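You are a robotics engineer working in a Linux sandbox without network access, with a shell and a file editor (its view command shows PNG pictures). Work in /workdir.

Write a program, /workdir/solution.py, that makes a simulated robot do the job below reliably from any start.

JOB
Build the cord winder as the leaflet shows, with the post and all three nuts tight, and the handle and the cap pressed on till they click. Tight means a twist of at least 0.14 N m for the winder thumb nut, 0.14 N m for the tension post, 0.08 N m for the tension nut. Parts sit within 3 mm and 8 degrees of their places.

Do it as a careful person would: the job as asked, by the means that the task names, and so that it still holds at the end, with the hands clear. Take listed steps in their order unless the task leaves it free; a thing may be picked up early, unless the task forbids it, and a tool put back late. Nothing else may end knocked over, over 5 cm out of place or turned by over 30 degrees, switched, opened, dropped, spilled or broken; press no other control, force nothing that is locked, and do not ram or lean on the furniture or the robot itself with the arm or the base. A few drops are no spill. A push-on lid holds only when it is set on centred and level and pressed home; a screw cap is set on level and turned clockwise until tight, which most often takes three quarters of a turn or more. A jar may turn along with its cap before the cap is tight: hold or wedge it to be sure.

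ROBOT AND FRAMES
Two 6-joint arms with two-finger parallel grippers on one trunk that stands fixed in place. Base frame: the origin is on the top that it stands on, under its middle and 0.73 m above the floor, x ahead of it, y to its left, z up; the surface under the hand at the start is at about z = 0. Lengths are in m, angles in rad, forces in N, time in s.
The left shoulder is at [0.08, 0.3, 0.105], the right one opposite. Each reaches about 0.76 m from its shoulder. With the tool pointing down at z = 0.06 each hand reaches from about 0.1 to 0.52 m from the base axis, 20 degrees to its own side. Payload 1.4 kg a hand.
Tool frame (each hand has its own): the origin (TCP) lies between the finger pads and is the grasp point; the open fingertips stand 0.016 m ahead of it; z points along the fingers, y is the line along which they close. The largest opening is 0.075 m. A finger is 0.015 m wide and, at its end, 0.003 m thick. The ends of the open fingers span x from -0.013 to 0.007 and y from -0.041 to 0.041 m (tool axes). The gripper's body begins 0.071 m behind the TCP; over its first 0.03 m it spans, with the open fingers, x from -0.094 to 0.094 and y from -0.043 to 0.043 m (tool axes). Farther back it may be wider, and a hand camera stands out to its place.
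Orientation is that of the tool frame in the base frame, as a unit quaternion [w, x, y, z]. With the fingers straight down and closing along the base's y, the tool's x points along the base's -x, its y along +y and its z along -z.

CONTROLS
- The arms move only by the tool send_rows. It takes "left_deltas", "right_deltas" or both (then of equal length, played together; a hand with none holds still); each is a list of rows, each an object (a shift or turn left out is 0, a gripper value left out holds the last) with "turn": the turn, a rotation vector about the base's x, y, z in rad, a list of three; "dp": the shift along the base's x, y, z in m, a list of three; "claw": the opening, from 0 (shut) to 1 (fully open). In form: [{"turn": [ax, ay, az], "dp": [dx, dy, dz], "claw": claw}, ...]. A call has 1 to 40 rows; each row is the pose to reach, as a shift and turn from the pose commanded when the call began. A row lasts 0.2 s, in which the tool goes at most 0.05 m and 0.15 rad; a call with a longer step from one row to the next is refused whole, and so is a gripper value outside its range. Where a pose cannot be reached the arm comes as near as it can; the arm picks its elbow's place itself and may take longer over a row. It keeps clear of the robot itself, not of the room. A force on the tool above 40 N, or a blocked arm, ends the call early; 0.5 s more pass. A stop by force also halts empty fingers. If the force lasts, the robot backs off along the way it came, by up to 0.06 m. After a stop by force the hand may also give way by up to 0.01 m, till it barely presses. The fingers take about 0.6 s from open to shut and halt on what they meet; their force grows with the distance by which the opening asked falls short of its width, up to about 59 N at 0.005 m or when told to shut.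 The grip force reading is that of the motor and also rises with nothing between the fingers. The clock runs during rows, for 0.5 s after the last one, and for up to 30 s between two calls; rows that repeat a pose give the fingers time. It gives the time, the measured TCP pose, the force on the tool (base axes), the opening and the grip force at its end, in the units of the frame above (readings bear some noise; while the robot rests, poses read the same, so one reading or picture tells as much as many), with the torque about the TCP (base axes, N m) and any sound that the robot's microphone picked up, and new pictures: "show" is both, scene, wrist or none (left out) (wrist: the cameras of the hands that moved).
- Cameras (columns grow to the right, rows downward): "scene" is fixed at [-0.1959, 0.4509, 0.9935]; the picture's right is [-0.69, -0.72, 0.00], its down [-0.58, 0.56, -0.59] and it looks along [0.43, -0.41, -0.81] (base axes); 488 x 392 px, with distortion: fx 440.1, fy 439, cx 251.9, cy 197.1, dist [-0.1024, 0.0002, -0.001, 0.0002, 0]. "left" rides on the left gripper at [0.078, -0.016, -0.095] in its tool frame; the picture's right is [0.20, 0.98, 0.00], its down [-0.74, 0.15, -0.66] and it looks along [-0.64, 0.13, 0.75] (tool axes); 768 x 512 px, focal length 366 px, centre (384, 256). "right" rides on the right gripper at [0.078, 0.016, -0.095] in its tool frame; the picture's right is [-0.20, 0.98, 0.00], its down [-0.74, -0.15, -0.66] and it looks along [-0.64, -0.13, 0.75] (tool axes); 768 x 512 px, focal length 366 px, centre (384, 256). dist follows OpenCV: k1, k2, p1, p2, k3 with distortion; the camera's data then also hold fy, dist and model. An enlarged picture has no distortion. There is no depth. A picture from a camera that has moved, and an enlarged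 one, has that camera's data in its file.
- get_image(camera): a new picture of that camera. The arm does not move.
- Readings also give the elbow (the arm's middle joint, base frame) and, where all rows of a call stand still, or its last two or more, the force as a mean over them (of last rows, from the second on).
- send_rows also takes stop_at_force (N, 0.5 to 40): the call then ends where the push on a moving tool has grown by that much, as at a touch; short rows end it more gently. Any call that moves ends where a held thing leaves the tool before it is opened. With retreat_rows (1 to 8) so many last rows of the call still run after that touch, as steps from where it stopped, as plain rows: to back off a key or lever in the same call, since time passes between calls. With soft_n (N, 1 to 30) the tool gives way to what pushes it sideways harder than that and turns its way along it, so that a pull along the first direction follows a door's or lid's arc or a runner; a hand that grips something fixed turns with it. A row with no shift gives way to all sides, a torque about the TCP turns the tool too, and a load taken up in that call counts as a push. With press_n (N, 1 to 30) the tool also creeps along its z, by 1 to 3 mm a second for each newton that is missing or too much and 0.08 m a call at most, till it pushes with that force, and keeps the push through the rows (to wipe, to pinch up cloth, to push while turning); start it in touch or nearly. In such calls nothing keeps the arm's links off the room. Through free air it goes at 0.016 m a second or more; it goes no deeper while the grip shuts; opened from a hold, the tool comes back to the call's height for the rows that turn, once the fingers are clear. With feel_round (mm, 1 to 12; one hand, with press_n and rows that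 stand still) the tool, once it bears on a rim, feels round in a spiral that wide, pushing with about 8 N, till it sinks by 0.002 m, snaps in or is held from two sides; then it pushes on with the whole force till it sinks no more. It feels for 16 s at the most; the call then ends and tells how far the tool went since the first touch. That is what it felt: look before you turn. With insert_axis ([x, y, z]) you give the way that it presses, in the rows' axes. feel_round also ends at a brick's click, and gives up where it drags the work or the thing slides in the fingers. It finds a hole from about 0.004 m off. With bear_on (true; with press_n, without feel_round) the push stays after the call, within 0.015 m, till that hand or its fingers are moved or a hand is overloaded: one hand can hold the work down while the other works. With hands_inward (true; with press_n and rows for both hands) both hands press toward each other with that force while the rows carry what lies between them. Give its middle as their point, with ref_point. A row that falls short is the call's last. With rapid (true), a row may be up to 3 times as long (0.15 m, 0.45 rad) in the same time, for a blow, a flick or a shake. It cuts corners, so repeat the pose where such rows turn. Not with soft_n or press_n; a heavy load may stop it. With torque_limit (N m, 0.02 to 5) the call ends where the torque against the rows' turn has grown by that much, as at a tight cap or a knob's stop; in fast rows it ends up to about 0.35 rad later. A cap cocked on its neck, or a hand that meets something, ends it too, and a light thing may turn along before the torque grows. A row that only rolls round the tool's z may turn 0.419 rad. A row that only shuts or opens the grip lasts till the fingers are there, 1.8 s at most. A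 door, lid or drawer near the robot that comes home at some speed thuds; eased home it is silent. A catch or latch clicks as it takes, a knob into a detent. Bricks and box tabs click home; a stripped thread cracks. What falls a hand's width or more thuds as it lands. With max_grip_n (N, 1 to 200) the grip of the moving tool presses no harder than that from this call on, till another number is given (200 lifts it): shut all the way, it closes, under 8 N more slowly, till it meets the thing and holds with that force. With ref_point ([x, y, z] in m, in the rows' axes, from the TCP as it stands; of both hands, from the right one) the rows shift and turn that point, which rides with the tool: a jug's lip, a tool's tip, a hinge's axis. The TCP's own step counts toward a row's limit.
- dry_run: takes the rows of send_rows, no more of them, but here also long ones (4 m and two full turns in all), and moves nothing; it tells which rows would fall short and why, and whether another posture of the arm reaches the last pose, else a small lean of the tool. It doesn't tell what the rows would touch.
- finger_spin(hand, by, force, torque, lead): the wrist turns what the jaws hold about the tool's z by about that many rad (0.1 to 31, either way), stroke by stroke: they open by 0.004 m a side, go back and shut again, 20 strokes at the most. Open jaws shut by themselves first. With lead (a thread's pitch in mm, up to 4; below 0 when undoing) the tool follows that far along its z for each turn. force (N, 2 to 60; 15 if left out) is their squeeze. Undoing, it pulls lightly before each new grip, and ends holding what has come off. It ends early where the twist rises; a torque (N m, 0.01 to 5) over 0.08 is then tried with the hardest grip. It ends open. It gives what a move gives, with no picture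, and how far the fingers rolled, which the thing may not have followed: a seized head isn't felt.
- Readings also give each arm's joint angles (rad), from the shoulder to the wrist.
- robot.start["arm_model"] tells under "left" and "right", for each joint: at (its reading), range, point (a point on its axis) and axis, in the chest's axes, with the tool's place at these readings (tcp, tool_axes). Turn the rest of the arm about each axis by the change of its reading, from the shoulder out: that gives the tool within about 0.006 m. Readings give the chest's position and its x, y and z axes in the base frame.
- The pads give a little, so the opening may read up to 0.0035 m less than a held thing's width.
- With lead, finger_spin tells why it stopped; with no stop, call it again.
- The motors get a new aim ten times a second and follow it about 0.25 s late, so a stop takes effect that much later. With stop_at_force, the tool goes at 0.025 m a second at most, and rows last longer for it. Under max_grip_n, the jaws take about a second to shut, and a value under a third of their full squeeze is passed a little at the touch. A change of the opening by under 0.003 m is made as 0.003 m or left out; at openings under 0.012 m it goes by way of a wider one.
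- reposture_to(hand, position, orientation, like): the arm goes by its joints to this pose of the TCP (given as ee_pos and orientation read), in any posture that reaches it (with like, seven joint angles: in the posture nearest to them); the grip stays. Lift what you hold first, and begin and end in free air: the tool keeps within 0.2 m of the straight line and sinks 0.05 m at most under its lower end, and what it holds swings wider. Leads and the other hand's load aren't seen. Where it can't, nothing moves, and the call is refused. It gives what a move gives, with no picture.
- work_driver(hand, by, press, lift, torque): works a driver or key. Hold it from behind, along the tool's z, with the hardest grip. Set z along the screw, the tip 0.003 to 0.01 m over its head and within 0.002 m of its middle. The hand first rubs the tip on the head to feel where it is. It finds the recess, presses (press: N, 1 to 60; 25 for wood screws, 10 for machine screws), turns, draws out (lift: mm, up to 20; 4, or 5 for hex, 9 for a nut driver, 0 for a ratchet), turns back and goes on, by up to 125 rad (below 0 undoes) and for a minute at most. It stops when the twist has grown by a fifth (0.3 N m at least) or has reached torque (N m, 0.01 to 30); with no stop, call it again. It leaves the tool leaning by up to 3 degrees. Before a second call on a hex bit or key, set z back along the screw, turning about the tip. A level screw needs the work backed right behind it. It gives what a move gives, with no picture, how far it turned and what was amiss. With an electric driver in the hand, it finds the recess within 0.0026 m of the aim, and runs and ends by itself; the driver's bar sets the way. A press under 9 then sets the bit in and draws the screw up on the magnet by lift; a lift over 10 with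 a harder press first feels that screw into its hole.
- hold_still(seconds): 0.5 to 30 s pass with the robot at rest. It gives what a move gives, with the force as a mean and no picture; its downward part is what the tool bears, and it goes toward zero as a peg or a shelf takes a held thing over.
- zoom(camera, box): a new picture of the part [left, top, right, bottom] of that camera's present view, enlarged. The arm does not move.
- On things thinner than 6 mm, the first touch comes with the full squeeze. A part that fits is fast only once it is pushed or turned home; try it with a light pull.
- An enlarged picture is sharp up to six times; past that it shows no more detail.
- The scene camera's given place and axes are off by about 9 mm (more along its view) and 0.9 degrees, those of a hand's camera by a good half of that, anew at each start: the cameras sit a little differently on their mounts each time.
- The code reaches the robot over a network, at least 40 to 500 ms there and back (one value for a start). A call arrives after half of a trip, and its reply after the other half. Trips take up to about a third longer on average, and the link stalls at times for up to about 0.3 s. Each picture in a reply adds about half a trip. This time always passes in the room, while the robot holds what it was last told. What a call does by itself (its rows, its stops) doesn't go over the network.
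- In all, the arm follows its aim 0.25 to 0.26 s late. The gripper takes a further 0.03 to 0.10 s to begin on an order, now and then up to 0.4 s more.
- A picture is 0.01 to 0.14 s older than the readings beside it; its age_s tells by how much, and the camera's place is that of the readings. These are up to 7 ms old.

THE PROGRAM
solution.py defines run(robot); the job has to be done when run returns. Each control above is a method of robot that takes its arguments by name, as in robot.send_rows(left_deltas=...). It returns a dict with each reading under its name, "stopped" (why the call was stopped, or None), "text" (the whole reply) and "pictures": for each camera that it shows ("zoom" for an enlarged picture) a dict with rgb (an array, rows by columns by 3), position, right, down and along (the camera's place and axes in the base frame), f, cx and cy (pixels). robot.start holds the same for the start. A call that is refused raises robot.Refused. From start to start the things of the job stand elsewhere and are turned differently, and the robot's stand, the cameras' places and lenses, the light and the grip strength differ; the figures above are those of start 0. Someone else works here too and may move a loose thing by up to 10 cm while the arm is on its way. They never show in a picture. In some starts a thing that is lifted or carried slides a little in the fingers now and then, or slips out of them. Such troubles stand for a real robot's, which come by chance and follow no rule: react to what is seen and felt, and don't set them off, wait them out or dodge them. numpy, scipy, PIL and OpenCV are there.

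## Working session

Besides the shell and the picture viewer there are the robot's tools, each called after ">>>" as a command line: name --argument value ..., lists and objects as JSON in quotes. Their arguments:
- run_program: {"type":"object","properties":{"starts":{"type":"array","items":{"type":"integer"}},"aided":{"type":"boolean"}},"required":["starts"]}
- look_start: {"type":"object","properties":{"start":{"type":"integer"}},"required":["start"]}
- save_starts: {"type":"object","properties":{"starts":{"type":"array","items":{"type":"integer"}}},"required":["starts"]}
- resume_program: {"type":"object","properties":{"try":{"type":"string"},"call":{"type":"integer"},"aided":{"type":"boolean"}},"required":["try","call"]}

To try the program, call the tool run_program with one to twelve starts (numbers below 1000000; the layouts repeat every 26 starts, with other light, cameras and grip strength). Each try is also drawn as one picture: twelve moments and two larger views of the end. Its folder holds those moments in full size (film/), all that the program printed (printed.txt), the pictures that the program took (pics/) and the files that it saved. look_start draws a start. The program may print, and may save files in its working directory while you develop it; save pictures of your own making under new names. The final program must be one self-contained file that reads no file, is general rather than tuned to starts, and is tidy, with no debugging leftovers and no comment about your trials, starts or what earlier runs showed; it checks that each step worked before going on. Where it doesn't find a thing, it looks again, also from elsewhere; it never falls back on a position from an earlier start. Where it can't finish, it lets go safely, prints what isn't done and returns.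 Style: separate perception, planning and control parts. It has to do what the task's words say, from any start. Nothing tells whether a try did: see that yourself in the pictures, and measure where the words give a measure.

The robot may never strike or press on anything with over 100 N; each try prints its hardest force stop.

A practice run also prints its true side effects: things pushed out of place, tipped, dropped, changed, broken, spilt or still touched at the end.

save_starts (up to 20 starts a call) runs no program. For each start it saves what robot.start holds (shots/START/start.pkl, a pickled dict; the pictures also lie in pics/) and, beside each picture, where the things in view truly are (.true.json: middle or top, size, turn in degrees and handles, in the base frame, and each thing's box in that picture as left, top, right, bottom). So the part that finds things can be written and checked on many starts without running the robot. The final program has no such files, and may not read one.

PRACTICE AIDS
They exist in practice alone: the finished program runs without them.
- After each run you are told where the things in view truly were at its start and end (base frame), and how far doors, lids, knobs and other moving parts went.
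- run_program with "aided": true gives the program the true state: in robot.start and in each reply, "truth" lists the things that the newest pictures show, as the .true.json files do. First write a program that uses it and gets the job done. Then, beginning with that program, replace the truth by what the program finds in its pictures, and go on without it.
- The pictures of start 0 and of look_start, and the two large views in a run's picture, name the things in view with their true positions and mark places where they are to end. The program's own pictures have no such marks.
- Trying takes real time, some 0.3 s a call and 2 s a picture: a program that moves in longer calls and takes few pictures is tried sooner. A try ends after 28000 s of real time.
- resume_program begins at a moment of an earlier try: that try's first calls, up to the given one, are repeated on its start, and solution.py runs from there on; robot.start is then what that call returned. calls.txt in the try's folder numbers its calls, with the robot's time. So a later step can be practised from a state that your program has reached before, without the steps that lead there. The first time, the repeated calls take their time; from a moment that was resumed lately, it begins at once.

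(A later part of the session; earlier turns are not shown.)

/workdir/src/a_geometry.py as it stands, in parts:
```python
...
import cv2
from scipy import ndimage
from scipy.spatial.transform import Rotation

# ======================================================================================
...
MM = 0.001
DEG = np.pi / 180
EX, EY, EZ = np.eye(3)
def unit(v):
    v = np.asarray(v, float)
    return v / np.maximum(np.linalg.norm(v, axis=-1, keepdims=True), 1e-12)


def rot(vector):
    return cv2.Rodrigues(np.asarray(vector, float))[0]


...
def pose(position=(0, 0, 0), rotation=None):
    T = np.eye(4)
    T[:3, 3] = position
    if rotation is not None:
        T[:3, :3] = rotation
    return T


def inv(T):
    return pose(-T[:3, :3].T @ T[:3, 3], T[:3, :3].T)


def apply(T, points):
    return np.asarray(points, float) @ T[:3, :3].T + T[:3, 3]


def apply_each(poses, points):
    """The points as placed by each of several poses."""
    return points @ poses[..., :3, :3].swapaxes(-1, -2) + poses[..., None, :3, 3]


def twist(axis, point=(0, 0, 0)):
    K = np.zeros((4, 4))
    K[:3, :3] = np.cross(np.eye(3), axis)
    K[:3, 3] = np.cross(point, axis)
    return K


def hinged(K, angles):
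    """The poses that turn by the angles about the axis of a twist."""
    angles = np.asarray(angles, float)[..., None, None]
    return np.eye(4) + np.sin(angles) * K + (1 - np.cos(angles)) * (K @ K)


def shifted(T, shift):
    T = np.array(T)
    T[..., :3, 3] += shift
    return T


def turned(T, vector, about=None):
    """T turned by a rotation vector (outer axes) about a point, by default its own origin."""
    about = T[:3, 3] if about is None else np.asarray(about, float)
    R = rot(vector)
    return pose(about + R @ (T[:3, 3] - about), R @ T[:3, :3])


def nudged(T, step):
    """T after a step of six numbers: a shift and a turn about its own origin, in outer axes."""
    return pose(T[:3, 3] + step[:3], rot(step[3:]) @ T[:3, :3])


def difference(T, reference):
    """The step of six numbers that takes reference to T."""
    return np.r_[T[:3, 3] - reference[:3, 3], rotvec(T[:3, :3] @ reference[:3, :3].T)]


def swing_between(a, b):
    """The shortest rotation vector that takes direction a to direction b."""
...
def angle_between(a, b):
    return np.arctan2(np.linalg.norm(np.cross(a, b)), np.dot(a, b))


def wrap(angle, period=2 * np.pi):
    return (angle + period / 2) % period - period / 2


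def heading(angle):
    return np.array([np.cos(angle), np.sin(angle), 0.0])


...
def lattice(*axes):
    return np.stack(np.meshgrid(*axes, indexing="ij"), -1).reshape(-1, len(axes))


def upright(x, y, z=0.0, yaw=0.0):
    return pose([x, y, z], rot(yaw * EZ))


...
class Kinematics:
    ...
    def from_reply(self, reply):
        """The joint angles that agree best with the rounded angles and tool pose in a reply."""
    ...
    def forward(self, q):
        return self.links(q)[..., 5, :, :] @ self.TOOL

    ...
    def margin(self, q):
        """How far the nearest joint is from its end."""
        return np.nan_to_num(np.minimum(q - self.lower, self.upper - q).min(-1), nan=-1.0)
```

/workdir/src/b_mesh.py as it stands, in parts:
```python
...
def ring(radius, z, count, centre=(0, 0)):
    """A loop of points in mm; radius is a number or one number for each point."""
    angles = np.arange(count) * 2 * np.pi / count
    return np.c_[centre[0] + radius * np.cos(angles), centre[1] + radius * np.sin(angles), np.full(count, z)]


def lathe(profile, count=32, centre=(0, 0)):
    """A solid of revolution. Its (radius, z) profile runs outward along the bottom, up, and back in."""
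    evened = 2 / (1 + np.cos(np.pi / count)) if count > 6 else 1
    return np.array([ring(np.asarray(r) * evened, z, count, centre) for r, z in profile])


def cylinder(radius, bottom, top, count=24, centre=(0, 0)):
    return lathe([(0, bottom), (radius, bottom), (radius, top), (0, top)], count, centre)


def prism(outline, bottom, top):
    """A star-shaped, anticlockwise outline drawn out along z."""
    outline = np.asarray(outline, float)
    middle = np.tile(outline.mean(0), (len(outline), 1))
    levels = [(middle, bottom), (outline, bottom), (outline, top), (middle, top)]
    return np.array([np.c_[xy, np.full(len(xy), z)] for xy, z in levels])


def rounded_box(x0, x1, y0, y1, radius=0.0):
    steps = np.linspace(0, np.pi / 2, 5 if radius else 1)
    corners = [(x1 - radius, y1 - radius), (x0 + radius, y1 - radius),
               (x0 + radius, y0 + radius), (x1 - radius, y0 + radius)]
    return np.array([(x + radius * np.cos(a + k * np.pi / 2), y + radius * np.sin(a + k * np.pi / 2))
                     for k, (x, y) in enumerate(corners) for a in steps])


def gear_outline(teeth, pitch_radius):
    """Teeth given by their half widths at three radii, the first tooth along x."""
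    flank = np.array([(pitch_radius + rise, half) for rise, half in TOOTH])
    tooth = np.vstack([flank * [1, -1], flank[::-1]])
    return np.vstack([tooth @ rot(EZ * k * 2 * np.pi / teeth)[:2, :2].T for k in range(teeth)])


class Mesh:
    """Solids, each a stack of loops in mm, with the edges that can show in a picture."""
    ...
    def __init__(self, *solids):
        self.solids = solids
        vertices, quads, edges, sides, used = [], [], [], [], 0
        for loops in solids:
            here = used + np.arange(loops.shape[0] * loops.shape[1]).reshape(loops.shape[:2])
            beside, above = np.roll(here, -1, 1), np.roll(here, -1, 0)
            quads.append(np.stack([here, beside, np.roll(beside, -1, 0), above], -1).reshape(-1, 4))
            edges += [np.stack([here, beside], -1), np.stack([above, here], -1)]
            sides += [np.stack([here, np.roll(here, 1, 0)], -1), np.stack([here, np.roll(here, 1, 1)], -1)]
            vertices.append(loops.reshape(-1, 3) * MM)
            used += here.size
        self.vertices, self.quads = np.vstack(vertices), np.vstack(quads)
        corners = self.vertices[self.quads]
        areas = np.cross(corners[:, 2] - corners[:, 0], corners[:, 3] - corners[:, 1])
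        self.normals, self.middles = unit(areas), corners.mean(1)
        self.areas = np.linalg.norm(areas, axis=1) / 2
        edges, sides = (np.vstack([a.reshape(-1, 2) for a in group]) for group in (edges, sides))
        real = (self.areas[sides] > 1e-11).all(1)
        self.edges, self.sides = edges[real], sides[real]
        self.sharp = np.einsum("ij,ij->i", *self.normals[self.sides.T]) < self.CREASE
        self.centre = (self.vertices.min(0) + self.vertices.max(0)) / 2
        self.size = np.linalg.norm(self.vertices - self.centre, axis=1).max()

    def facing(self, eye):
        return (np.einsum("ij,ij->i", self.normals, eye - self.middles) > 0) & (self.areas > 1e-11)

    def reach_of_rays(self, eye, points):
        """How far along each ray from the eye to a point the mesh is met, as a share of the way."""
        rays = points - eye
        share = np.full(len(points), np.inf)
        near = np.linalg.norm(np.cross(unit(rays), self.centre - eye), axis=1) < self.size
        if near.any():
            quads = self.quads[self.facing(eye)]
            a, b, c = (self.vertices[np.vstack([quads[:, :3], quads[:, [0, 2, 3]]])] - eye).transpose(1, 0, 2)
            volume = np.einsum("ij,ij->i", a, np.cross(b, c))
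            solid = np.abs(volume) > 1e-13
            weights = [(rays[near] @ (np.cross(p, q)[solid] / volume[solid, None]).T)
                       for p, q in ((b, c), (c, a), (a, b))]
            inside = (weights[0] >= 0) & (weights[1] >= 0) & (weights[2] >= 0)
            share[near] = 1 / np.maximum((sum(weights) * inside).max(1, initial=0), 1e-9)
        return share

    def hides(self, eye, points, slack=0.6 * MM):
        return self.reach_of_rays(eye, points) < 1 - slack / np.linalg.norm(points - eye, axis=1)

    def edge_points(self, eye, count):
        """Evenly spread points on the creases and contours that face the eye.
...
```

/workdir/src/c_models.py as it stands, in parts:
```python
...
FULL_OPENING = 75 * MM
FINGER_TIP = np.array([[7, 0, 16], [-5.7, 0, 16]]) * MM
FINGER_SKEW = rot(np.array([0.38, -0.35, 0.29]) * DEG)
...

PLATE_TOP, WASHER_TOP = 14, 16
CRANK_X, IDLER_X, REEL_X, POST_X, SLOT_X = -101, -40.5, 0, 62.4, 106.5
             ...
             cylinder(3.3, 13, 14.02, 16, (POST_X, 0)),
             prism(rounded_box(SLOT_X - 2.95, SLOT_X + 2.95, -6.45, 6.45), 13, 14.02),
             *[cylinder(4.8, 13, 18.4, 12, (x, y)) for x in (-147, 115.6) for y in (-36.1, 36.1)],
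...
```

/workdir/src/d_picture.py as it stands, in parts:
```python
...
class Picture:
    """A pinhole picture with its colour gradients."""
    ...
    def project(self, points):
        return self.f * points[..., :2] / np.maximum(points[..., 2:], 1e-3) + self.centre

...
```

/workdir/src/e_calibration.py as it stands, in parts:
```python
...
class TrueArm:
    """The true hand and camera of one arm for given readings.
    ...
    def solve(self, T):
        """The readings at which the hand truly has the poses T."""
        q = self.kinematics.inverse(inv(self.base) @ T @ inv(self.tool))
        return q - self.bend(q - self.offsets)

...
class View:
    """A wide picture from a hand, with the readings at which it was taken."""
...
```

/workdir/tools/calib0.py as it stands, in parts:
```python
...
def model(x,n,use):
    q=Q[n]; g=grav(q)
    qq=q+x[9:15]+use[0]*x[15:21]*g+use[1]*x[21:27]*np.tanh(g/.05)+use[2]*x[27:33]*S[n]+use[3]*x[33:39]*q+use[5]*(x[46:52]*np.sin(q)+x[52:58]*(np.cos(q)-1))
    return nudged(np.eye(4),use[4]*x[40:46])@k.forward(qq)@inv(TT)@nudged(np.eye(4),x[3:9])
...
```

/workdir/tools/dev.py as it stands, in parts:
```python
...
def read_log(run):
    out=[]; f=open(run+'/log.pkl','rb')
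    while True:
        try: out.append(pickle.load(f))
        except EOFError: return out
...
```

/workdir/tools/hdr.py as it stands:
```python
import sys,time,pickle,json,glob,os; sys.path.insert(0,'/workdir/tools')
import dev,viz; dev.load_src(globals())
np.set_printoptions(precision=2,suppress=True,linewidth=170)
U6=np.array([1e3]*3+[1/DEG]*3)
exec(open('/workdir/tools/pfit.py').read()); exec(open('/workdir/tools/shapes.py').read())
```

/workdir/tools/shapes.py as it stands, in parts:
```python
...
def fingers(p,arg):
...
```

```bash
cd /workdir && python3 - <<'E'
import re
s=open('src/a_geometry.py').read()
s=s.replace("from scipy import ndimage\n","from scipy import ndimage\nfrom scipy.spatial import ConvexHull\n")
s=s.replace('''def inv(T):
    return pose(-T[:3, :3].T @ T[:3, 3], T[:3, :3].T)
''','''def inv(T):
    back = np.array(T)
    back[..., :3, :3] = T[..., :3, :3].swapaxes(-1, -2)
    back[..., :3, 3:] = -back[..., :3, :3] @ T[..., :3, 3:]
    return back
''')
s=s.replace('''def upright(x, y, z=0.0, yaw=0.0):''','''def tilt_of(T):
    """The angle between a frame's z and the vertical."""
    return np.arccos(np.clip(T[..., 2, 2], -1, 1))


def spun(T, angles):
    """The poses of T turned about the vertical through its origin."""
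    return hinged(twist(EZ, T[:3, 3]), angles) @ T


def full_circle(count):
    return np.arange(count) * 2 * np.pi / count


def upright(x, y, z=0.0, yaw=0.0):''')
open('src/a_geometry.py','w').write(s)

s=open('src/b_mesh.py').read()
s=s.replace('''    angles = np.arange(count) * 2 * np.pi / count
''','''    angles = full_circle(count)
''')
s=s.replace('''def gear_outline(teeth, pitch_radius):''','''def box(x0, x1, y0, y1, bottom, top):
    return prism(rounded_box(x0, x1, y0, y1), bottom, top)


def tube(inner, outer, bottom, top, count=32):
    return lathe([(inner, bottom), (outer, bottom), (outer, top), (inner, top)], count)


def stadium(start, centre, radius):
    """A bar along x with one round end."""
    angles = np.linspace(-np.pi / 2, np.pi / 2, 9)
    return np.vstack([np.c_[centre + radius * np.cos(angles), radius * np.sin(angles)], [[start, radius], [start, -radius]]])


def on_end(loops):
    """A solid with its x and z exchanged."""
    return loops[:, ::-1, ::-1]


def hexagon(across_flats, count=36):
    """The radii of a hexagon that has a corner on x."""
    return across_flats / 2 / np.cos(wrap(full_circle(count) + np.pi / 6, np.pi / 3))


def blocks_of(loops):
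    """Upright boxes with rounded corners that hold a solid, each as its middle, half sizes and corner radius."""
    level = np.ptp(loops[..., 2], axis=1).max() < 1e-6
    slabs = [loops[i:i + 2] for i in range(len(loops) - 1) if loops[i + 1, 0, 2] > loops[i, 0, 2]] if level else [loops]
    for slab in slabs:
        low, high = slab.min((0, 1)), slab.max((0, 1))
        middle, half = (low + high) / 2, (high - low) / 2
        is_round = np.linalg.norm(slab[..., :2] - middle[:2], axis=-1).max() < 1.05 * half[:2].max()
        yield np.r_[middle, half, half[:2].min() if is_round else 0] * MM


def gear_outline(teeth, pitch_radius):''')
s=s.replace('''        self.size = np.linalg.norm(self.vertices - self.centre, axis=1).max()
''','''        self.size = np.linalg.norm(self.vertices - self.centre, axis=1).max()
        self.blocks = [block for loops in solids for block in blocks_of(loops)]

    def distance(self, points):
        """Roughly how far points are from the mesh, below zero inside; bores count as filled."""
        nearest = np.inf
        for block in self.blocks:
            x, y, z = (np.abs(points - block[:3]) - block[3:6] + [block[6], block[6], 0]).T
            side = np.hypot(np.maximum(x, 0), np.maximum(y, 0)) + np.minimum(np.maximum(x, y), 0) - block[6]
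            outside = np.hypot(np.maximum(side, 0), np.maximum(z, 0))
            nearest = np.minimum(nearest, outside + np.minimum(np.maximum(side, z), 0))
        return nearest

    def centre_of_mass(self):
        volumes = self.areas * np.einsum("ij,ij->i", self.normals, self.middles)
        return 0.75 * volumes @ self.middles / volumes.sum()

    def resting_normals(self):
        """The outward normals of the faces of the convex hull on which the mesh can lie, the lowest way first."""
        faces, centre = ConvexHull(self.vertices).equations, self.centre_of_mass()
        heights = -(faces[:, :3] @ centre + faces[:, 3])
        feet = centre + heights[:, None] * faces[:, :3]
        stable = (feet @ faces[:, :3].T + faces[:, 3]).max(1) < 0.02 * MM
        return faces[stable, :3][np.argsort(heights[stable])]
''')
open('src/b_mesh.py','w').write(s)

s=open('src/c_models.py').read()
s=s.replace("FINGER_TIP = np.array([[7, 0, 16], [-5.7, 0, 16]]) * MM","FINGER_TIP = np.array([[6.5, 0, 16], [-5.7, 0, 16]]) * MM")
s=s.replace('''PLATE_TOP, WASHER_TOP''','''def hand_spheres(gap):
    """Spheres (x, y, z, radius) that fill the hand, with a margin that grows away from the fingertips."""
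    spheres = []
    for z in (14.5, 11.5, 7.5, 2, -5, -13, -22, -32, -43, -54):
        inner, back = np.interp(z, [-61.4, 16], [4.2, 0]), np.interp(z, [-61.4, 16], [-77.5, -5.6])
        radius = (np.interp(z, [-50, -11, 16], [24.5, 7.8, 3.0]) - inner) / 2
        first, last = back + 1.2 * radius, 6.5 - radius
        spheres += [(x, sign * (gap / MM / 2 + inner + radius), z, radius + 0.04 * (14.5 - z)) for sign in (1, -1)
                    for x in np.linspace(first, last, int((last - first) / max(1.4 * radius, 4)) + 2)]
    width = max(gap / MM / 2 + 37, 48) - 10
    spheres += [(x, y, -70, 14) for x, y in lattice(np.linspace(-80, 0, 6), np.linspace(-width, width, 7))]
    spheres += [(x, y, -95, 26) for x, y in lattice([-72, -44, -14], [-30, 0, 30])]
    spheres += [(x, y, -102, 22) for x, y in lattice([30, 60, 88], [-14, 14])]
    spheres += [(-44, 0, z, 38) for z in (-125, -166)]
    return np.array(spheres) * MM


# Spheres that fill the upper arm, the forearm and the wrist at zero angles, by the number of their link.
ARM_SPHERES = {1: np.array([(20, 0, z, 50) for z in (130, 200, 264)]) * MM,
               2: np.array([(x, 0, 324, 45) for x in (60, 120, 190, 265)]) * MM,
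               3: np.array([(x, 0, 250, 38) for x in (305, 335)]) * MM}
FOLDED_ARM = Mesh(cylinder(60, 0, 400), box(-160, 260, -75, 75, 120, 420))
SHOULDER = Mesh(box(-60, 25, -105, 105, 0, 6), cylinder(48, 0, 140))
POLE = Mesh(cylinder(56, 0, 25), cylinder(30, 0, 1000))

PLATE_TOP, WASHER_TOP''')
s=s.replace('''             prism(rounded_box(SLOT_X - 2.95, SLOT_X + 2.95, -6.45, 6.45), 13, 14.02),''','''             box(SLOT_X - 2.95, SLOT_X + 2.95, -6.45, 6.45, 13, 14.02),''')
s+='''
BOARD_TOP, BOARD_HOLE = 12, (67.5, 12.8, 22)
BOARD = Mesh(box(-92.3, 92.3, -112.7, 112.7, 0, BOARD_TOP),
             tube(3.4, 11, 11, BOARD_HOLE[2], 24) + [*BOARD_HOLE[:2], 0],
             lathe([(0, 11), (16, 11), (16, 19.4), (7.5, 19.4), (7.5, 22.3), (0, 22.3)], 24, (-52.4, 75)),
             cylinder(2.5, 11, 21, 12, (65, -45)), box(67, 81, 65, 85, 11, 24.7))

# The leaflet's frame lies in its face; the wall stands behind it.
LEAFLET_FACE = pose(np.array([0, -96.5, 1.5]) * MM, rot(60 * DEG * EX))
LEAFLET = Mesh(box(-211, 211, 0, 301, -3, 0))
BEHIND_LEAFLET = Mesh(box(-215, 215, -90, 100, 0, 12), box(-215, 215, 30, 100, 0, 230), box(-2000, 2000, 110, 500, 0, 1500))
CONE = Mesh(lathe([(0, 0), (47, 0), (40, 55), (33, 110), (26, 165), (0, 165)], 24))


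class Kind:
    """A kind of part. Its frame stands on its underside, as it is built in.

    waists: where the fingers may take it, each a radius and the lowest and highest z in mm, the best first.
    sides: for a part that is not round, the azimuths along which the fingers may close, one list for each waist.
    period: the turn after which it looks the same; zero for a round part."""

    def __init__(self, name, mesh, waists, squeeze=30, sides=None, period=0.0, reversible=False):
        self.name, self.mesh, self.squeeze, self.period, self.reversible = name, mesh, squeeze, period, reversible
        self.waists, self.sides = np.array(waists) * MM, sides
        self.height = mesh.vertices[:, 2].max()
        self.flip = turned(np.eye(4), np.pi * EX, [0, 0, self.height / 2])
        self.skin = np.c_[self.spread_points(60), np.zeros(60)]
        self.rests = []
        for normal in [-EZ, *mesh.resting_normals()]:
            if all(self.apart(normal, -rest[2, :3]) > 12 * DEG for rest in self.rests):
                self.rests.append(self.grounded(pose(rotation=rot(swing_between(normal, -EZ))), 0.0))

    def apart(self, a, b):
        """How much two directions in the part's frame differ, given its symmetry."""
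        if self.sides:
            return angle_between(a, b)
        a, b = (abs(v[2]) if self.reversible else v[2] for v in (a, b))
        return abs(np.arcsin(np.clip(a, -1, 1)) - np.arcsin(np.clip(b, -1, 1)))

    def spread_points(self, count):
        points = np.vstack([self.mesh.vertices, self.mesh.middles])
        distances, chosen = np.linalg.norm(points - self.mesh.centre, axis=1), []
        for _ in range(count):
            chosen.append(points[distances.argmax()])
            distances = np.minimum(distances, np.linalg.norm(points - chosen[-1], axis=1))
        return np.array(chosen)

    def bottom(self, T):
        return (self.mesh.vertices @ T[2, :3]).min() + T[2, 3]

    def grounded(self, T, level):
        return shifted(T, (level - self.bottom(T)) * EZ)


def gear(teeth):
    return prism(gear_outline(teeth, 1.25 * teeth), 0, 9.7)


def knurled_nut(radius, hub, height):
    return Mesh(lathe([(3.4, 0), (hub, 0), (hub, 4), (radius, 4), (radius, height), (3.4, height)]))


PIN_X, ARM_TOP, PIN_TOP = 50.5, 38, 62
PINION = Kind("reel pinion", Mesh(gear(12), cylinder(11.1, 9, 13.2), lathe([(0, 10), (9.1, 10), (9.1, 19), (0, 19)], 6),
                                  tube(5.3, 7.55, 10, 70, 24)), [(7.55, 50, 70), (7.55, 24, 50)], period=60 * DEG)
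IDLER = Kind("idler gear", Mesh(gear(20), tube(5.4, 10.2, 9, 20)), [(10.2, 11, 20), (27.4, 1.5, 9.7)], period=18 * DEG)
CRANK = Kind("crank wheel", Mesh(gear(28), tube(5.3, 12.8, 9, ARM_TOP), prism(stadium(7, PIN_X, 9.1), 29.7, ARM_TOP - 0.01),
                                 cylinder(3, 37, PIN_TOP, 16, (PIN_X, 0))),
             [(12.8, 20, 38)], squeeze=45, sides=[[90, 270]], period=360 * DEG)
HANDLE = Kind("crank handle", Mesh(lathe([(3, 0), (8.3, 0), (9.5, 26), (9.3, 31), (7, 36), (0, 36)])), [(9.3, 18, 32)], squeeze=45)
CAP = Kind("idler cap", Mesh(lathe([(3, 0), (9, 0), (9, 9.9), (7.6, 11.1), (0, 11.1), (0, 8), (3, 8)])), [(9, 2, 10)], squeeze=45)
THUMB_NUT = Kind("thumb nut", knurled_nut(11.8, 7, 14), [(11.8, 3, 14)])
DRIVE_FLANGE = Kind("drive flange", Mesh(np.array([ring(r, z, 36) for r, z in [
    (hexagon(16.8), 0), (28, 0), (28, 4.8), (14, 4.8), (14, 11.5), (hexagon(17.3), 11.5)]])),
    [(14, 5.8, 11.5), (28, 1.2, 4.8)], period=60 * DEG)
CORE = Kind("reel core", Mesh(tube(14.5, 17, 0, 44)), [(17, 26, 44)], squeeze=8, reversible=True)
TOP_FLANGE = Kind("top flange", Mesh(lathe([(7.9, 0), (13.8, 0), (13.8, 7), (28, 7), (28, 12), (7.9, 12)], 40)), [(28, 3, 12)])
POST = Kind("tension post", Mesh(lathe([(0, 0), (2.8, 0), (2.8, 7.3), (9, 7.3), (9, 37.2), (7.9, 37.2), (7.9, 43.5),
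                                        (2.8, 43.5), (2.8, 70), (0, 70)], 24)), [(9, 26, 37)], squeeze=45)
DISC = Kind("tension disc", Mesh(lathe([(3.35, 3.5), (8.5, 3.5), (13.6, 0), (14, 0), (14, 0.6), (8.5, 4.5), (3.35, 4.5)])),
            [(14, -3, 4.5)], squeeze=12)
SPRING = Kind("tension spring", Mesh(tube(3.9, 4.7, 0, 14, 20)), [(4.6, 4, 14)], squeeze=8, reversible=True)
TENSION_NUT = Kind("tension nut", knurled_nut(9.8, 6, 13), [(9.8, 3, 13)])
GUIDE = Kind("cord guide", Mesh(on_end(prism(stadium(12, 48, 9.15), -3.85, 3.85)),
                                on_end(cylinder(5.1, -4.15, 4.15, 16, (48.5, 0))), box(-2.6, 2.6, -6, 6, 0, 12.5)),
             [(4, 26, 42), (9.15, 30, 48)], sides=[[0, 180], [90, 270]], period=180 * DEG)
KIT = [PINION, IDLER, CRANK, HANDLE, CAP, THUMB_NUT, THUMB_NUT, DRIVE_FLANGE, CORE, TOP_FLANGE, POST, DISC, DISC, SPRING,
       TENSION_NUT, GUIDE]
'''
open('src/c_models.py','w').write(s)
E
python3 - <<'E'
import time; t=time.time()
exec(open('/workdir/tools/hdr.py').read()); print(time.time()-t)
for k in dict.fromkeys(KIT): print(k.name,[(round(tilt_of(r)/DEG),round(apply(r,k.mesh.centre)[2]*1e3)) for r in k.rests],len(k.mesh.quads),len(k.mesh.blocks),k.mesh.centre_of_mass()*1e3)
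print(hand_spheres(.03).shape)
E
```

```text
0.6667978763580322
reel pinion [(0, 35), (99, 13), (180, 35)] 504 4 [-0.    0.   18.96]
idler gear [(0, 10), (180, 10), (90, 27)] 608 2 [ 0.   -0.    6.04]
crank wheel [(0, 31), (131, 16), (131, 16), (154, 16), (154, 16), (158, 15), (131, 23), (76, 36), (76, 36)] 908 4 [ 5.08 -0.   13.35]
crank handle [(0, 18), (87, 9), (180, 18)] 192 3 [-0.   -0.   18.33]
idler cap [(0, 6), (180, 6), (90, 9)] 224 2 [-0.   0.   5.6]
thumb nut [(0, 7), (180, 7), (90, 12)] 192 2 [-0.   -0.    8.27]
drive flange [(0, 6), (180, 6), (90, 28)] 216 2 [-0.   -0.    3.46]
reel core [(0, 22), (90, 17)] 128 1 [-0.  0. 22.]
top flange [(0, 6), (180, 6), (90, 28)] 240 2 [ 0.   -0.    8.31]
tension post [(0, 35), (90, 9), (180, 35)] 240 4 [-0.   -0.   26.54]
tension disc [(0, 2), (180, 2)] 224 2 [ 0.   -0.    2.79]
tension spring [(0, 7), (90, 5)] 80 1 [-0.  0.  7.]
tension nut [(0, 7), (180, 7), (47, 9), (90, 10)] 192 2 [-0.    0.    7.76]
cord guide [(0, 29), (89, 4), (89, 4), (90, 9), (90, 9)] 124 3 [ 0.   -0.   32.67]
(175, 4)
```

```bash
cd /workdir && sed -i 's/\.max(1) < 0.02 \* MM/.max(1) < 0.1 * MM/' src/b_mesh.py && sed -i 's/knurled_nut(11.8, 7, 14)/knurled_nut(11.8, 7.8, 14)/' src/c_models.py && cat > src/g_planning.py <<'E'


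# ======================================================================================
# Planning: free space, routes, grasps and places
# ======================================================================================

class Room:
    """The table and everything that is known to stand on it."""

    HORIZON = 30 * MM

    def __init__(self, things=()):
        self.things = list(things)

    def without(self, *things):
        return Room(thing for thing in self.things if thing not in things)

    def clearance(self, spheres):
        """For each set of spheres (x, y, z, radius), the gap to the nearest thing, as far as the horizon."""
        centres, radii = spheres[..., :3].reshape(-1, 3), spheres[..., 3].ravel()
        gaps = np.minimum(centres[:, 2] - radii, self.HORIZON)
        squares = np.einsum("ij,ij->i", centres, centres)
        for thing in self.things:
            middle, reach = thing.middle, thing.mesh.size + self.HORIZON
            near = np.flatnonzero(squares - 2 * centres @ middle + middle @ middle < (radii + reach) ** 2)
            if len(near):
                distances = thing.mesh.distance(apply(inv(thing.pose), centres[near])) - radii[near]
                gaps[near] = np.minimum(gaps[near], distances)
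        return gaps.reshape(spheres.shape[:-1]).min(-1)


def placed_spheres(poses, spheres):
    centres = apply_each(poses, spheres[:, :3])
    return np.concatenate([centres, np.broadcast_to(spheres[:, 3:], (*centres.shape[:-1], 1))], -1)


class Body:
    """One arm in the room, with its fingers at some gap and perhaps a load, given as spheres in the hand's frame."""

    LEVERS = np.array([0.45, 0.45, 0.4, 0.25, 0.2, 0.14])
    HIGH = np.array([-0.2, 0.12, -0.12, 0.0])
    MARGIN, JOINT_MARGIN = 16 * MM, 0.04

    def __init__(self, arm, room, gap, load=None):
        self.arm, self.room = arm, room
        self.spheres = hand_spheres(gap) if load is None else np.vstack([hand_spheres(gap), load])

    def clearance(self, q):
        links = self.arm.links(q)
        spheres = [placed_spheres(links[..., i, :, :], group) for i, group in ARM_SPHERES.items()]
        return self.room.clearance(np.concatenate([*spheres, placed_spheres(self.arm.hand(q), self.spheres)], -2))

    def reaches(self, q):
        return self.arm.kinematics.margin(q) > self.JOINT_MARGIN

    def approach_cost(self, hands, lift, needed=0.0):
        """What it costs to come down on each of the hand's poses from a lift above; infinite where it cannot be done."""
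        lifts = np.r_[0, np.arange(6 * MM, lift, 12 * MM), lift]
        q = self.arm.solve(np.stack([shifted(hands, height * EZ) for height in lifts], 1))
        margins = self.arm.kinematics.margin(q).min(1)
        costs, able = np.full(len(hands), np.inf), margins > self.JOINT_MARGIN
        if able.any():
            able[able] = self.clearance(q[able, 0]) > needed
        if able.any():
            gaps = self.clearance(q[able, 1:]).min(1)
            tight = np.maximum(1 - gaps / (7 * MM), 0)
            costs[able] = np.where(gaps > needed, 0.1 / margins[able] + 4 * tight ** 2, np.inf)
        return costs

    def length(self, path):
        return np.linalg.norm(np.diff(path, axis=0) * self.LEVERS, axis=1).sum()

    def is_free(self, a, b, ends):
        """Whether the joints can run straight from a to b; near the route's ends the gap may be as small as there."""
        q = np.linspace(a, b, int(self.length([a, b]) / (12 * MM)) + 2)
        needed = np.full(len(q), self.MARGIN)
        for end, gap in ends:
            needed = np.minimum(needed, gap - MM + 0.15 * np.linalg.norm((q - end) * self.LEVERS, axis=1))
        return (self.clearance(q) >= needed).all()

    def ways_out(self, q, ends):
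        """Free ways from q: straight up, and from there on toward the folded pose."""
        ways, rise = [], [q]
        for lift in (0, 30, 60, 100):
            top = self.arm.solve(shifted(self.arm.hand(q), lift * MM * EZ)) if lift else q
            if lift and not (self.reaches(top) and self.is_free(rise[-1], top, ends)):
                break
            rise = [q, top] if lift else rise
            ways.append(rise)
            for share in (0.35, 0.7, 1.0):
                folded = top + share * np.r_[0, self.HIGH - top[1:5], 0]
                if not self.is_free(top, folded, ends):
                    break
                ways.append([*rise, folded])
        return ways

    def route(self, start, goal):
        """Joint angles to pass through, the goal included, or None."""
        ends = [(q, self.clearance(q)) for q in (start, goal)]
        if self.is_free(start, goal, ends):
            return [goal]
        outs, ins = (self.ways_out(q, ends) for q in (start, goal))
        pairs = sorted(((a, b) for a in outs for b in ins),
                       key=lambda pair: self.length([*pair[0], *pair[1][::-1]]) + 0.03 * (len(pair[0]) + len(pair[1])))
        for a, b in pairs[:30] + pairs[30::4]:
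            if self.is_free(a[-1], b[-1], ends):
                return [*a[1:], *b[::-1]]
        random = np.random.default_rng(0)
        for _ in range(150):
            a, b = (ways[random.integers(len(ways))] for ways in (outs, ins))
            via = (a[-1] + b[-1]) / 2 + random.normal(0, [0.3, 0.3, 0.3, 0.4, 0.5, 1.0])
            if self.reaches(via) and self.is_free(a[-1], via, ends) and self.is_free(via, b[-1], ends):
                return [*a[1:], via, *b[::-1]]
        return None


class Grasp:
    """A pose of the hand in a part's frame, and the width of the part between the fingers."""

    PAD = np.array([0, 0, 10 * MM])
    ROOM_TO_TAKE, ROOM_TO_LEAVE, OVER_GROUND = (13 * MM, 7 * MM), 6 * MM, 1.5 * MM

    def __init__(self, kind, hand, width, cost=0.0):
        self.kind, self.hand, self.width, self.cost = kind, hand, width, cost

    @property
    def lean(self):
        """The angle between the fingers and the part's downward axis."""
        return np.pi - tilt_of(self.hand)

    @property
    def load(self):
        return placed_spheres(inv(self.hand), self.kind.skin)

    @property
    def key(self):
        """The same for grasps that differ only by a turn that the part allows."""
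        rows = self.hand[:3] if self.kind.sides else self.hand[2]
        return (self.width, *np.round(rows * [30, 30, 30, 500]).ravel())


def closing_directions(part, waist):
    R = part.pose[:3, :3]
    if part.kind.sides:
        directions = [R @ heading(angle * DEG) for angle in part.kind.sides[waist]]
        return [d for d in directions if abs(d[2]) < 0.5]
    level = np.cross(R[:, 2], EZ)
    if np.linalg.norm(level) > 0.55:
        return [unit(level), -unit(level)]
    directions = [unit(np.cross(R[:, 2], heading(angle))) for angle in full_circle(24)]
    return [d for d in directions if abs(d[2]) < 0.3]


def grasps_of(part):
    """The ways in which the fingers fit round a part as it lies."""
    kind, T, grasps = part.kind, part.pose, []
    back, ground, rise = inv(T), kind.bottom(T), T[2, 2]
    for waist, (radius, low, high) in enumerate(kind.waists):
        heights = [low + 6 * MM] if rise > 0.8 else [high - 6 * MM] if rise < -0.8 else np.linspace(low + 5 * MM, high - 3 * MM, 3)
        for closing in closing_directions(part, waist):
            down = -T[:3, 2] * np.sign(rise) if abs(rise) > 0.8 else unit(closing * closing[2] - EZ)
            for lean in np.array([0, 8, 16, 24, 32, 37, 41, 45, -8, -16, -24, -32, -37]) * DEG:
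                along = rot(closing * lean) @ down
                R = np.c_[np.cross(closing, along), closing, along]
                for height in heights:
                    hand = back @ pose(apply(T, height * EZ) - R @ Grasp.PAD, R)
                    if rise > 0.6:
                        hand = shifted(hand, max(low - apply(hand, FINGER_TIP)[:, 2].min(), 0) * EZ)
                    lowest = apply(T @ hand, FINGER_TIP)[:, 2].min() - abs(closing[2]) * (radius + 8 * MM)
                    hand = shifted(hand, max(ground + Grasp.OVER_GROUND - lowest, 0) * back[:3, 2])
                    grasps.append(Grasp(kind, hand, 2 * radius, 2.0 * waist + (lean / (50 * DEG)) ** 2 + 6 * abs(closing[2])))
    return grasps


class Taking:
    """A grasp that an arm can come down on, with the gap to which it opens."""

    LIFT = 35 * MM

    def __init__(self, arm, grasp, gap, cost):
        self.arm, self.grasp, self.gap, self.cost = arm, grasp, gap, cost


def takings_of(arm, room, part, grasps):
    """The grasps that the arm can make, the cheapest first."""
    found = []
    for width in {grasp.width for grasp in grasps}:
        waiting = [grasp for grasp in grasps if grasp.width == width]
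        for extra, spare in enumerate(Grasp.ROOM_TO_TAKE):
            if not waiting:
                break
            gap = min(width + spare, FULL_OPENING)
            hands = part.pose @ np.array([grasp.hand for grasp in waiting])
            costs = Body(arm, room.without(part), gap).approach_cost(hands, Taking.LIFT)
            costs[part.mesh.distance(placed_spheres(inv(part.pose) @ hands, hand_spheres(gap))[..., :3].reshape(-1, 3))
                  .reshape(len(hands), -1).min(1) < 1.5 * MM] = np.inf
            found += [Taking(arm, g, gap, g.cost + cost + 1.5 * extra) for g, cost in zip(waiting, costs) if cost < np.inf]
            waiting = [g for g, cost in zip(waiting, costs) if cost > 2]
    return sorted(found, key=lambda taking: taking.cost)


class Goal:
    """Poses in which a part may be left, each with a cost, and the lift from which it has to come down on them."""

    def __init__(self, poses, costs, lift, steepest=np.pi):
        self.poses, self.costs, self.lift, self.steepest = poses, np.broadcast_to(costs, len(poses)), lift, steepest

    def best(self, arm, room, grasp):
        """The cost and the pose of the best way to leave a part so held."""
        hands = self.poses @ grasp.hand
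        leans = np.pi - tilt_of(hands)
        costs = self.costs + 2 * (leans / (50 * DEG)) ** 2
        costs[(leans > 65 * DEG) | (grasp.lean > self.steepest)] = np.inf
        open_ways = costs < np.inf
        if open_ways.any():
            costs[open_ways] += Body(arm, room, grasp.width + Grasp.ROOM_TO_LEAVE).approach_cost(hands[open_ways], self.lift)
        return costs.min(), self.poses[costs.argmin()]


def plan_transfer(arm, room, part, goal_for, takings):
    """The cheapest of the takings, counting the way to leave the part; goal_for gives the Goal for a grasp."""
    best, least, known, rest = None, np.inf, {}, room.without(part)
    for taking in takings:
        if taking.cost >= least:
            break
        key = taking.grasp.key
        if key not in known:
            known[key] = goal_for(taking.grasp).best(arm, rest, taking.grasp)[0]
        if taking.cost + known[key] < least:
            best, least = taking, taking.cost + known[key]
    return least, best
E
cat > src/h_control.py <<'E'


# ======================================================================================
# Control: the arms
# ======================================================================================

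class Trouble(Exception):
    """A step did not go as planned; the job looks again and tries anew."""


class Arm:
    """Moves one arm by its joints, making up for their friction, and keeps what it last read."""

    DRAG = np.array([6.0, 9.0, 9.0, 7.5, 7.5, 7.5]) * 1e-3
    STIFFNESS = np.array([80.0, 80.0, 80.0, 10.0, 10.0, 10.0])
    ROW_SHIFT, ROW_TURN, ROWS = 0.048, 0.145, 40

    def __init__(self, robot, model):
        self.robot, self.model, self.side, self.kinematics = robot, model, model.side, model.kinematics
        self.q, self.lag, self.reply = self.kinematics.from_reply(robot.start), np.zeros(6), robot.start
        self.aim, self.way = None, np.zeros(6)
        self.bias, self.drag = np.zeros(6), self.DRAG.copy()

    @property
    def gap(self):
        return self.reply[self.side + "_finger_gap"]

    @property
    def hand(self):
        return self.model.hand(self.q, self.lag)

    def read(self, reply, path=()):
        """Take in a reply; the joints are taken to have come there along the path."""
        q = self.kinematics.from_reply(reply)
        trail = np.array([self.q, *path]) if len(path) else np.array([self.q, q])
        steps = np.diff(trail, axis=0)
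        share = np.abs(steps) + 1e-9
        for step in steps + (q - trail[-1]) * share / share.sum(0):
            self.lag = np.clip(self.lag - step / TrueArm.PLAY, -1, 1)
        self.q, self.reply = q, reply

    def reposture(self, q):
        """Let the robot go to the joint angles by itself, which also makes its command known."""
        T = self.kinematics.forward(q)
        x, y, z, w = Rotation.from_matrix(T[:3, :3]).as_quat()
        self.read(self.robot.reposture_to(hand=self.side, position=T[:3, 3].tolist(), orientation=[w, x, y, z]))
        self.aim, self.way = np.array(q), np.zeros(6)

    def command(self, aims, path=(), claw=None, **options):
        """Send joint commands as rows, splitting the steps that are too long."""
        if self.aim is None:
            self.reposture(self.q)
        rows, last = [], self.aim
        for aim in np.clip(aims, self.kinematics.lower + 0.004, self.kinematics.upper - 0.004):
            step = difference(self.kinematics.forward(aim), self.kinematics.forward(last))
            count = int(max(np.linalg.norm(step[:3]) / self.ROW_SHIFT, np.linalg.norm(step[3:]) / self.ROW_TURN)) + 1
            rows, last = [*rows, *np.linspace(last, aim, count + 1)[1:]], aim
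        sounds = ""
        while rows:
            origin = self.kinematics.forward(self.aim)
            steps = [difference(T, origin) for T in self.kinematics.forward(np.array(rows[:self.ROWS]))]
            count = next((i for i, step in enumerate(steps) if np.linalg.norm(step[3:]) > 2.9), len(steps))
            deltas = [{"dp": step[:3].tolist(), "turn": step[3:].tolist()} for step in steps[:count]]
            if claw is not None:
                deltas[0]["claw"] = float(np.clip(claw / FULL_OPENING, 0, 1))
            reply = self.robot.send_rows(**{self.side + "_deltas": deltas}, **options)
            self.aim, rows, sounds = rows[count - 1], rows[count:], sounds + reply["text"]
            if reply["stopped"]:
                self.read(reply)
                self.aim = None
                raise Trouble(f"the {self.side} arm was stopped: {reply['stopped']}")
        self.read(reply, path)
        return sounds

    def follow(self, path, push=0.0, **options):
        """Run through readings, one for each row, each joint commanded ahead by its friction."""
        aims, last = [], self.q
        for q in path:
            moving = np.abs(q - last) > 4e-4
            self.way, last = np.where(moving, np.sign(q - last), self.way), np.where(moving, q, last)
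            aims.append(q + self.bias + self.way * self.drag + push)
        return self.command(np.array(aims), path, **options)

    def move(self, waypoints, speed=1.0, **options):
        """Run the joints straight from one waypoint to the next, slowing down at each."""
        path, last = [], self.q
        for q in waypoints:
            poses = self.kinematics.forward(np.linspace(last, q, 9))
            steps = np.array([difference(b, a) for a, b in zip(poses, poses[1:])])
            rows = 8 * max(np.linalg.norm(steps[:, :3], axis=1).max() / 0.042, np.linalg.norm(steps[:, 3:], axis=1).max() / 0.13)
            path += [last + share * (q - last) for share in eased(rows / speed)]
            last = q
        return self.follow(path, **options)

    def line(self, goal, pace):
        """Readings that take the true hand straight to a pose, by about pace metres a row."""
        start = self.model.hand(self.q)
        step = difference(goal, start)
        rows = max(np.linalg.norm(step[:3]) / pace, np.linalg.norm(step[3:]) / 0.12)
        path = self.model.solve(np.array([nudged(start, share * step) for share in eased(rows)]))
        if self.kinematics.margin(path).min() < 0:
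            raise Trouble(f"the {self.side} arm cannot reach that far")
        return path

    def glide(self, goal, pace=15 * MM, **options):
        return self.follow(self.line(goal, pace), **options)

    def set_gap(self, gap):
        self.command([self.q if self.aim is None else self.aim], claw=gap, max_grip_n=200)

    def grip(self, force):
        self.command([self.q if self.aim is None else self.aim], claw=0.0, max_grip_n=force)

    def view(self):
        reply = self.robot.get_image(camera=self.side)
        return View(self.model, self.q, self.lag, self.gap, Picture(reply["pictures"][self.side]))

    def enlarged(self, view, point, radius):
        """An enlarged picture of what lies within a radius of a point."""
        seen = apply(inv(view.camera), point)
        size = np.array([view.picture.width, view.picture.height])
        half = np.clip(view.picture.f * radius / max(seen[2], 0.03), 43, 255) * np.array([1.5, 1])
        middle = np.clip(view.picture.project(seen), half, size - half)
        reply = self.robot.zoom(camera=self.side, box=np.r_[middle - half, middle + half].astype(int).tolist())
        return Picture(reply["pictures"]["zoom"])


def eased(rows):
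    """The shares of a way at the ends of about so many rows, beginning and ending slowly."""
    count = int(np.ceil(rows + 2.2)) if rows > 0.8 else 1 + int(rows > 0.3)
    paces = np.minimum(np.minimum(np.arange(1, count + 1) * 0.45, np.arange(count, 0, -1) ** 1.5 * 0.17), 1)
    return np.cumsum(paces) / paces.sum()
E
python3 - <<'E'
import sys; sys.path.insert(0,'tools'); import dev
L=dev.read_log('runs/006_start0')
for n,name,kw,r,t in L[1:12]: print(n,name,[k for k in r if 'right' in k or '_' not in k],repr(r.get('text',''))[:900] if n in(1,3,4) else '')
E
```

```text
1 reposture_to ['stopped', 'text', 'clock', 'right_ee_pos', 'right_orientation', 'right_contact_force', 'right_moment', 'right_finger_gap', 'right_finger_force', 'right_joint angles', 'right_elbow', 'chest position', 'chest axes', 'pictures'] 'clock: 1.2\nleft_ee_pos: [0.3955, 0.2947, 0.1117]\nleft_orientation: [-0.011, -0.001, 1.0, -0.004]\nleft_contact_force: [-0.7, -1.0, -0.1]\nleft_moment: [-0.02, 0.01, 0.0]\nleft_finger_gap: 0.0749\nleft_finger_force: 0.1\nleft_joint angles: [0.01, 0.44, 0.0, 1.342, 1.381, 1.562, 0.012]\nleft_elbow: [0.193, 0.2989, 0.344]\nright_ee_pos: [0.3199, -0.2979, 0.1521]\nright_orientation: [0.049, -0.001, 0.999, 0.003]\nright_contact_force: [2.8, 0.8, 1.9]\nright_moment: [-0.01, 0.04, 0.02]\nright_finger_gap: 0.0749\nright_finger_force: 0.1\nright_joint angles: [0.003, 0.037, 0.0, 1.669, 1.339, 1.566, 0.002]\nright_elbow: [0.0889, -0.3, 0.3689]\nchest position: [0.0, 0.0002, 0.1051]\nchest axes: [[1.0, 0.0, 0.0], [0.0, 1.0, 0.0], [0.0, 0.0, 1.0]]'
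1 note:cmd [] ''
2 reposture_to ['stopped', 'text', 'clock', 'right_ee_pos', 'right_orientation', 'right_contact_force', 'right_moment', 'right_finger_gap', 'right_finger_force', 'right_joint angles', 'right_elbow', 'chest position', 'chest axes', 'pictures'] 
2 note:cmd [] 
3 send_rows ['stopped', 'text', 'clock', 'right_ee_pos', 'right_orientation', 'right_contact_force', 'right_mean force', 'right_moment', 'right_finger_gap', 'right_finger_force', 'right_joint angles', 'right_elbow', "right joints allow a turn about the tool's z of", 'chest position', 'chest axes', 'pictures'] "clock: 4.7\nleft_ee_pos: [0.3204, 0.2979, 0.1519]\nleft_orientation: [0.051, -0.001, 0.999, -0.003]\nleft_contact_force: [0.5, -0.7, 0.3]\nleft_mean force: [0.62, -0.3, 0.79]\nleft_moment: [0.0, 0.03, 0.0]\nleft_finger_gap: 0.0749\nleft_finger_force: 0.0\nleft_joint angles: [0.003, 0.033, 0.0, 1.672, 1.333, 1.566, 0.005]\nleft_elbow: [0.0889, 0.3001, 0.369]\nright_ee_pos: [0.2709, -0.3693, 0.1002]\nright_orientation: [0.02, 0.159, 0.987, -0.004]\nright_contact_force: [1.6, -0.5, 0.8]\nright_mean force: [1.86, -0.53, 0.63]\nright_moment: [0.01, 0.02, 0.02]\nright_finger_gap: 0.0749\nright_finger_force: 0.0\nright_joint angles: [-0.318, -0.058, 0.0, 1.974, 1.183, 1.573, 0.002]\nright_elbow: [0.064, -0.3011, 0.369]\nright joints allow a turn about the tool's z of: [2.094, -2.094]\nchest position: [0.0, 0.0002, 0.1051]\nchest axes: [[1.0, 0.0, 0.0], [0.0, 1.0, 0.0], [0.0, 0.0, 1.0]]"
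3 note:cmd [] ''
4 zoom ['stopped', 'text', '4.36 times; it has an f, cx and cy of its own', 'pictures'] '4.36 times; it has an f, cx and cy of its own'
4 note:part [] ''
5 zoom ['stopped', 'text', '4.74 times; it has an f, cx and cy of its own', 'pictures'] 
5 note:part [] 
6 zoom ['stopped', 'text', '5.26 times; it has an f, cx and cy of its own', 'pictures'] 
```

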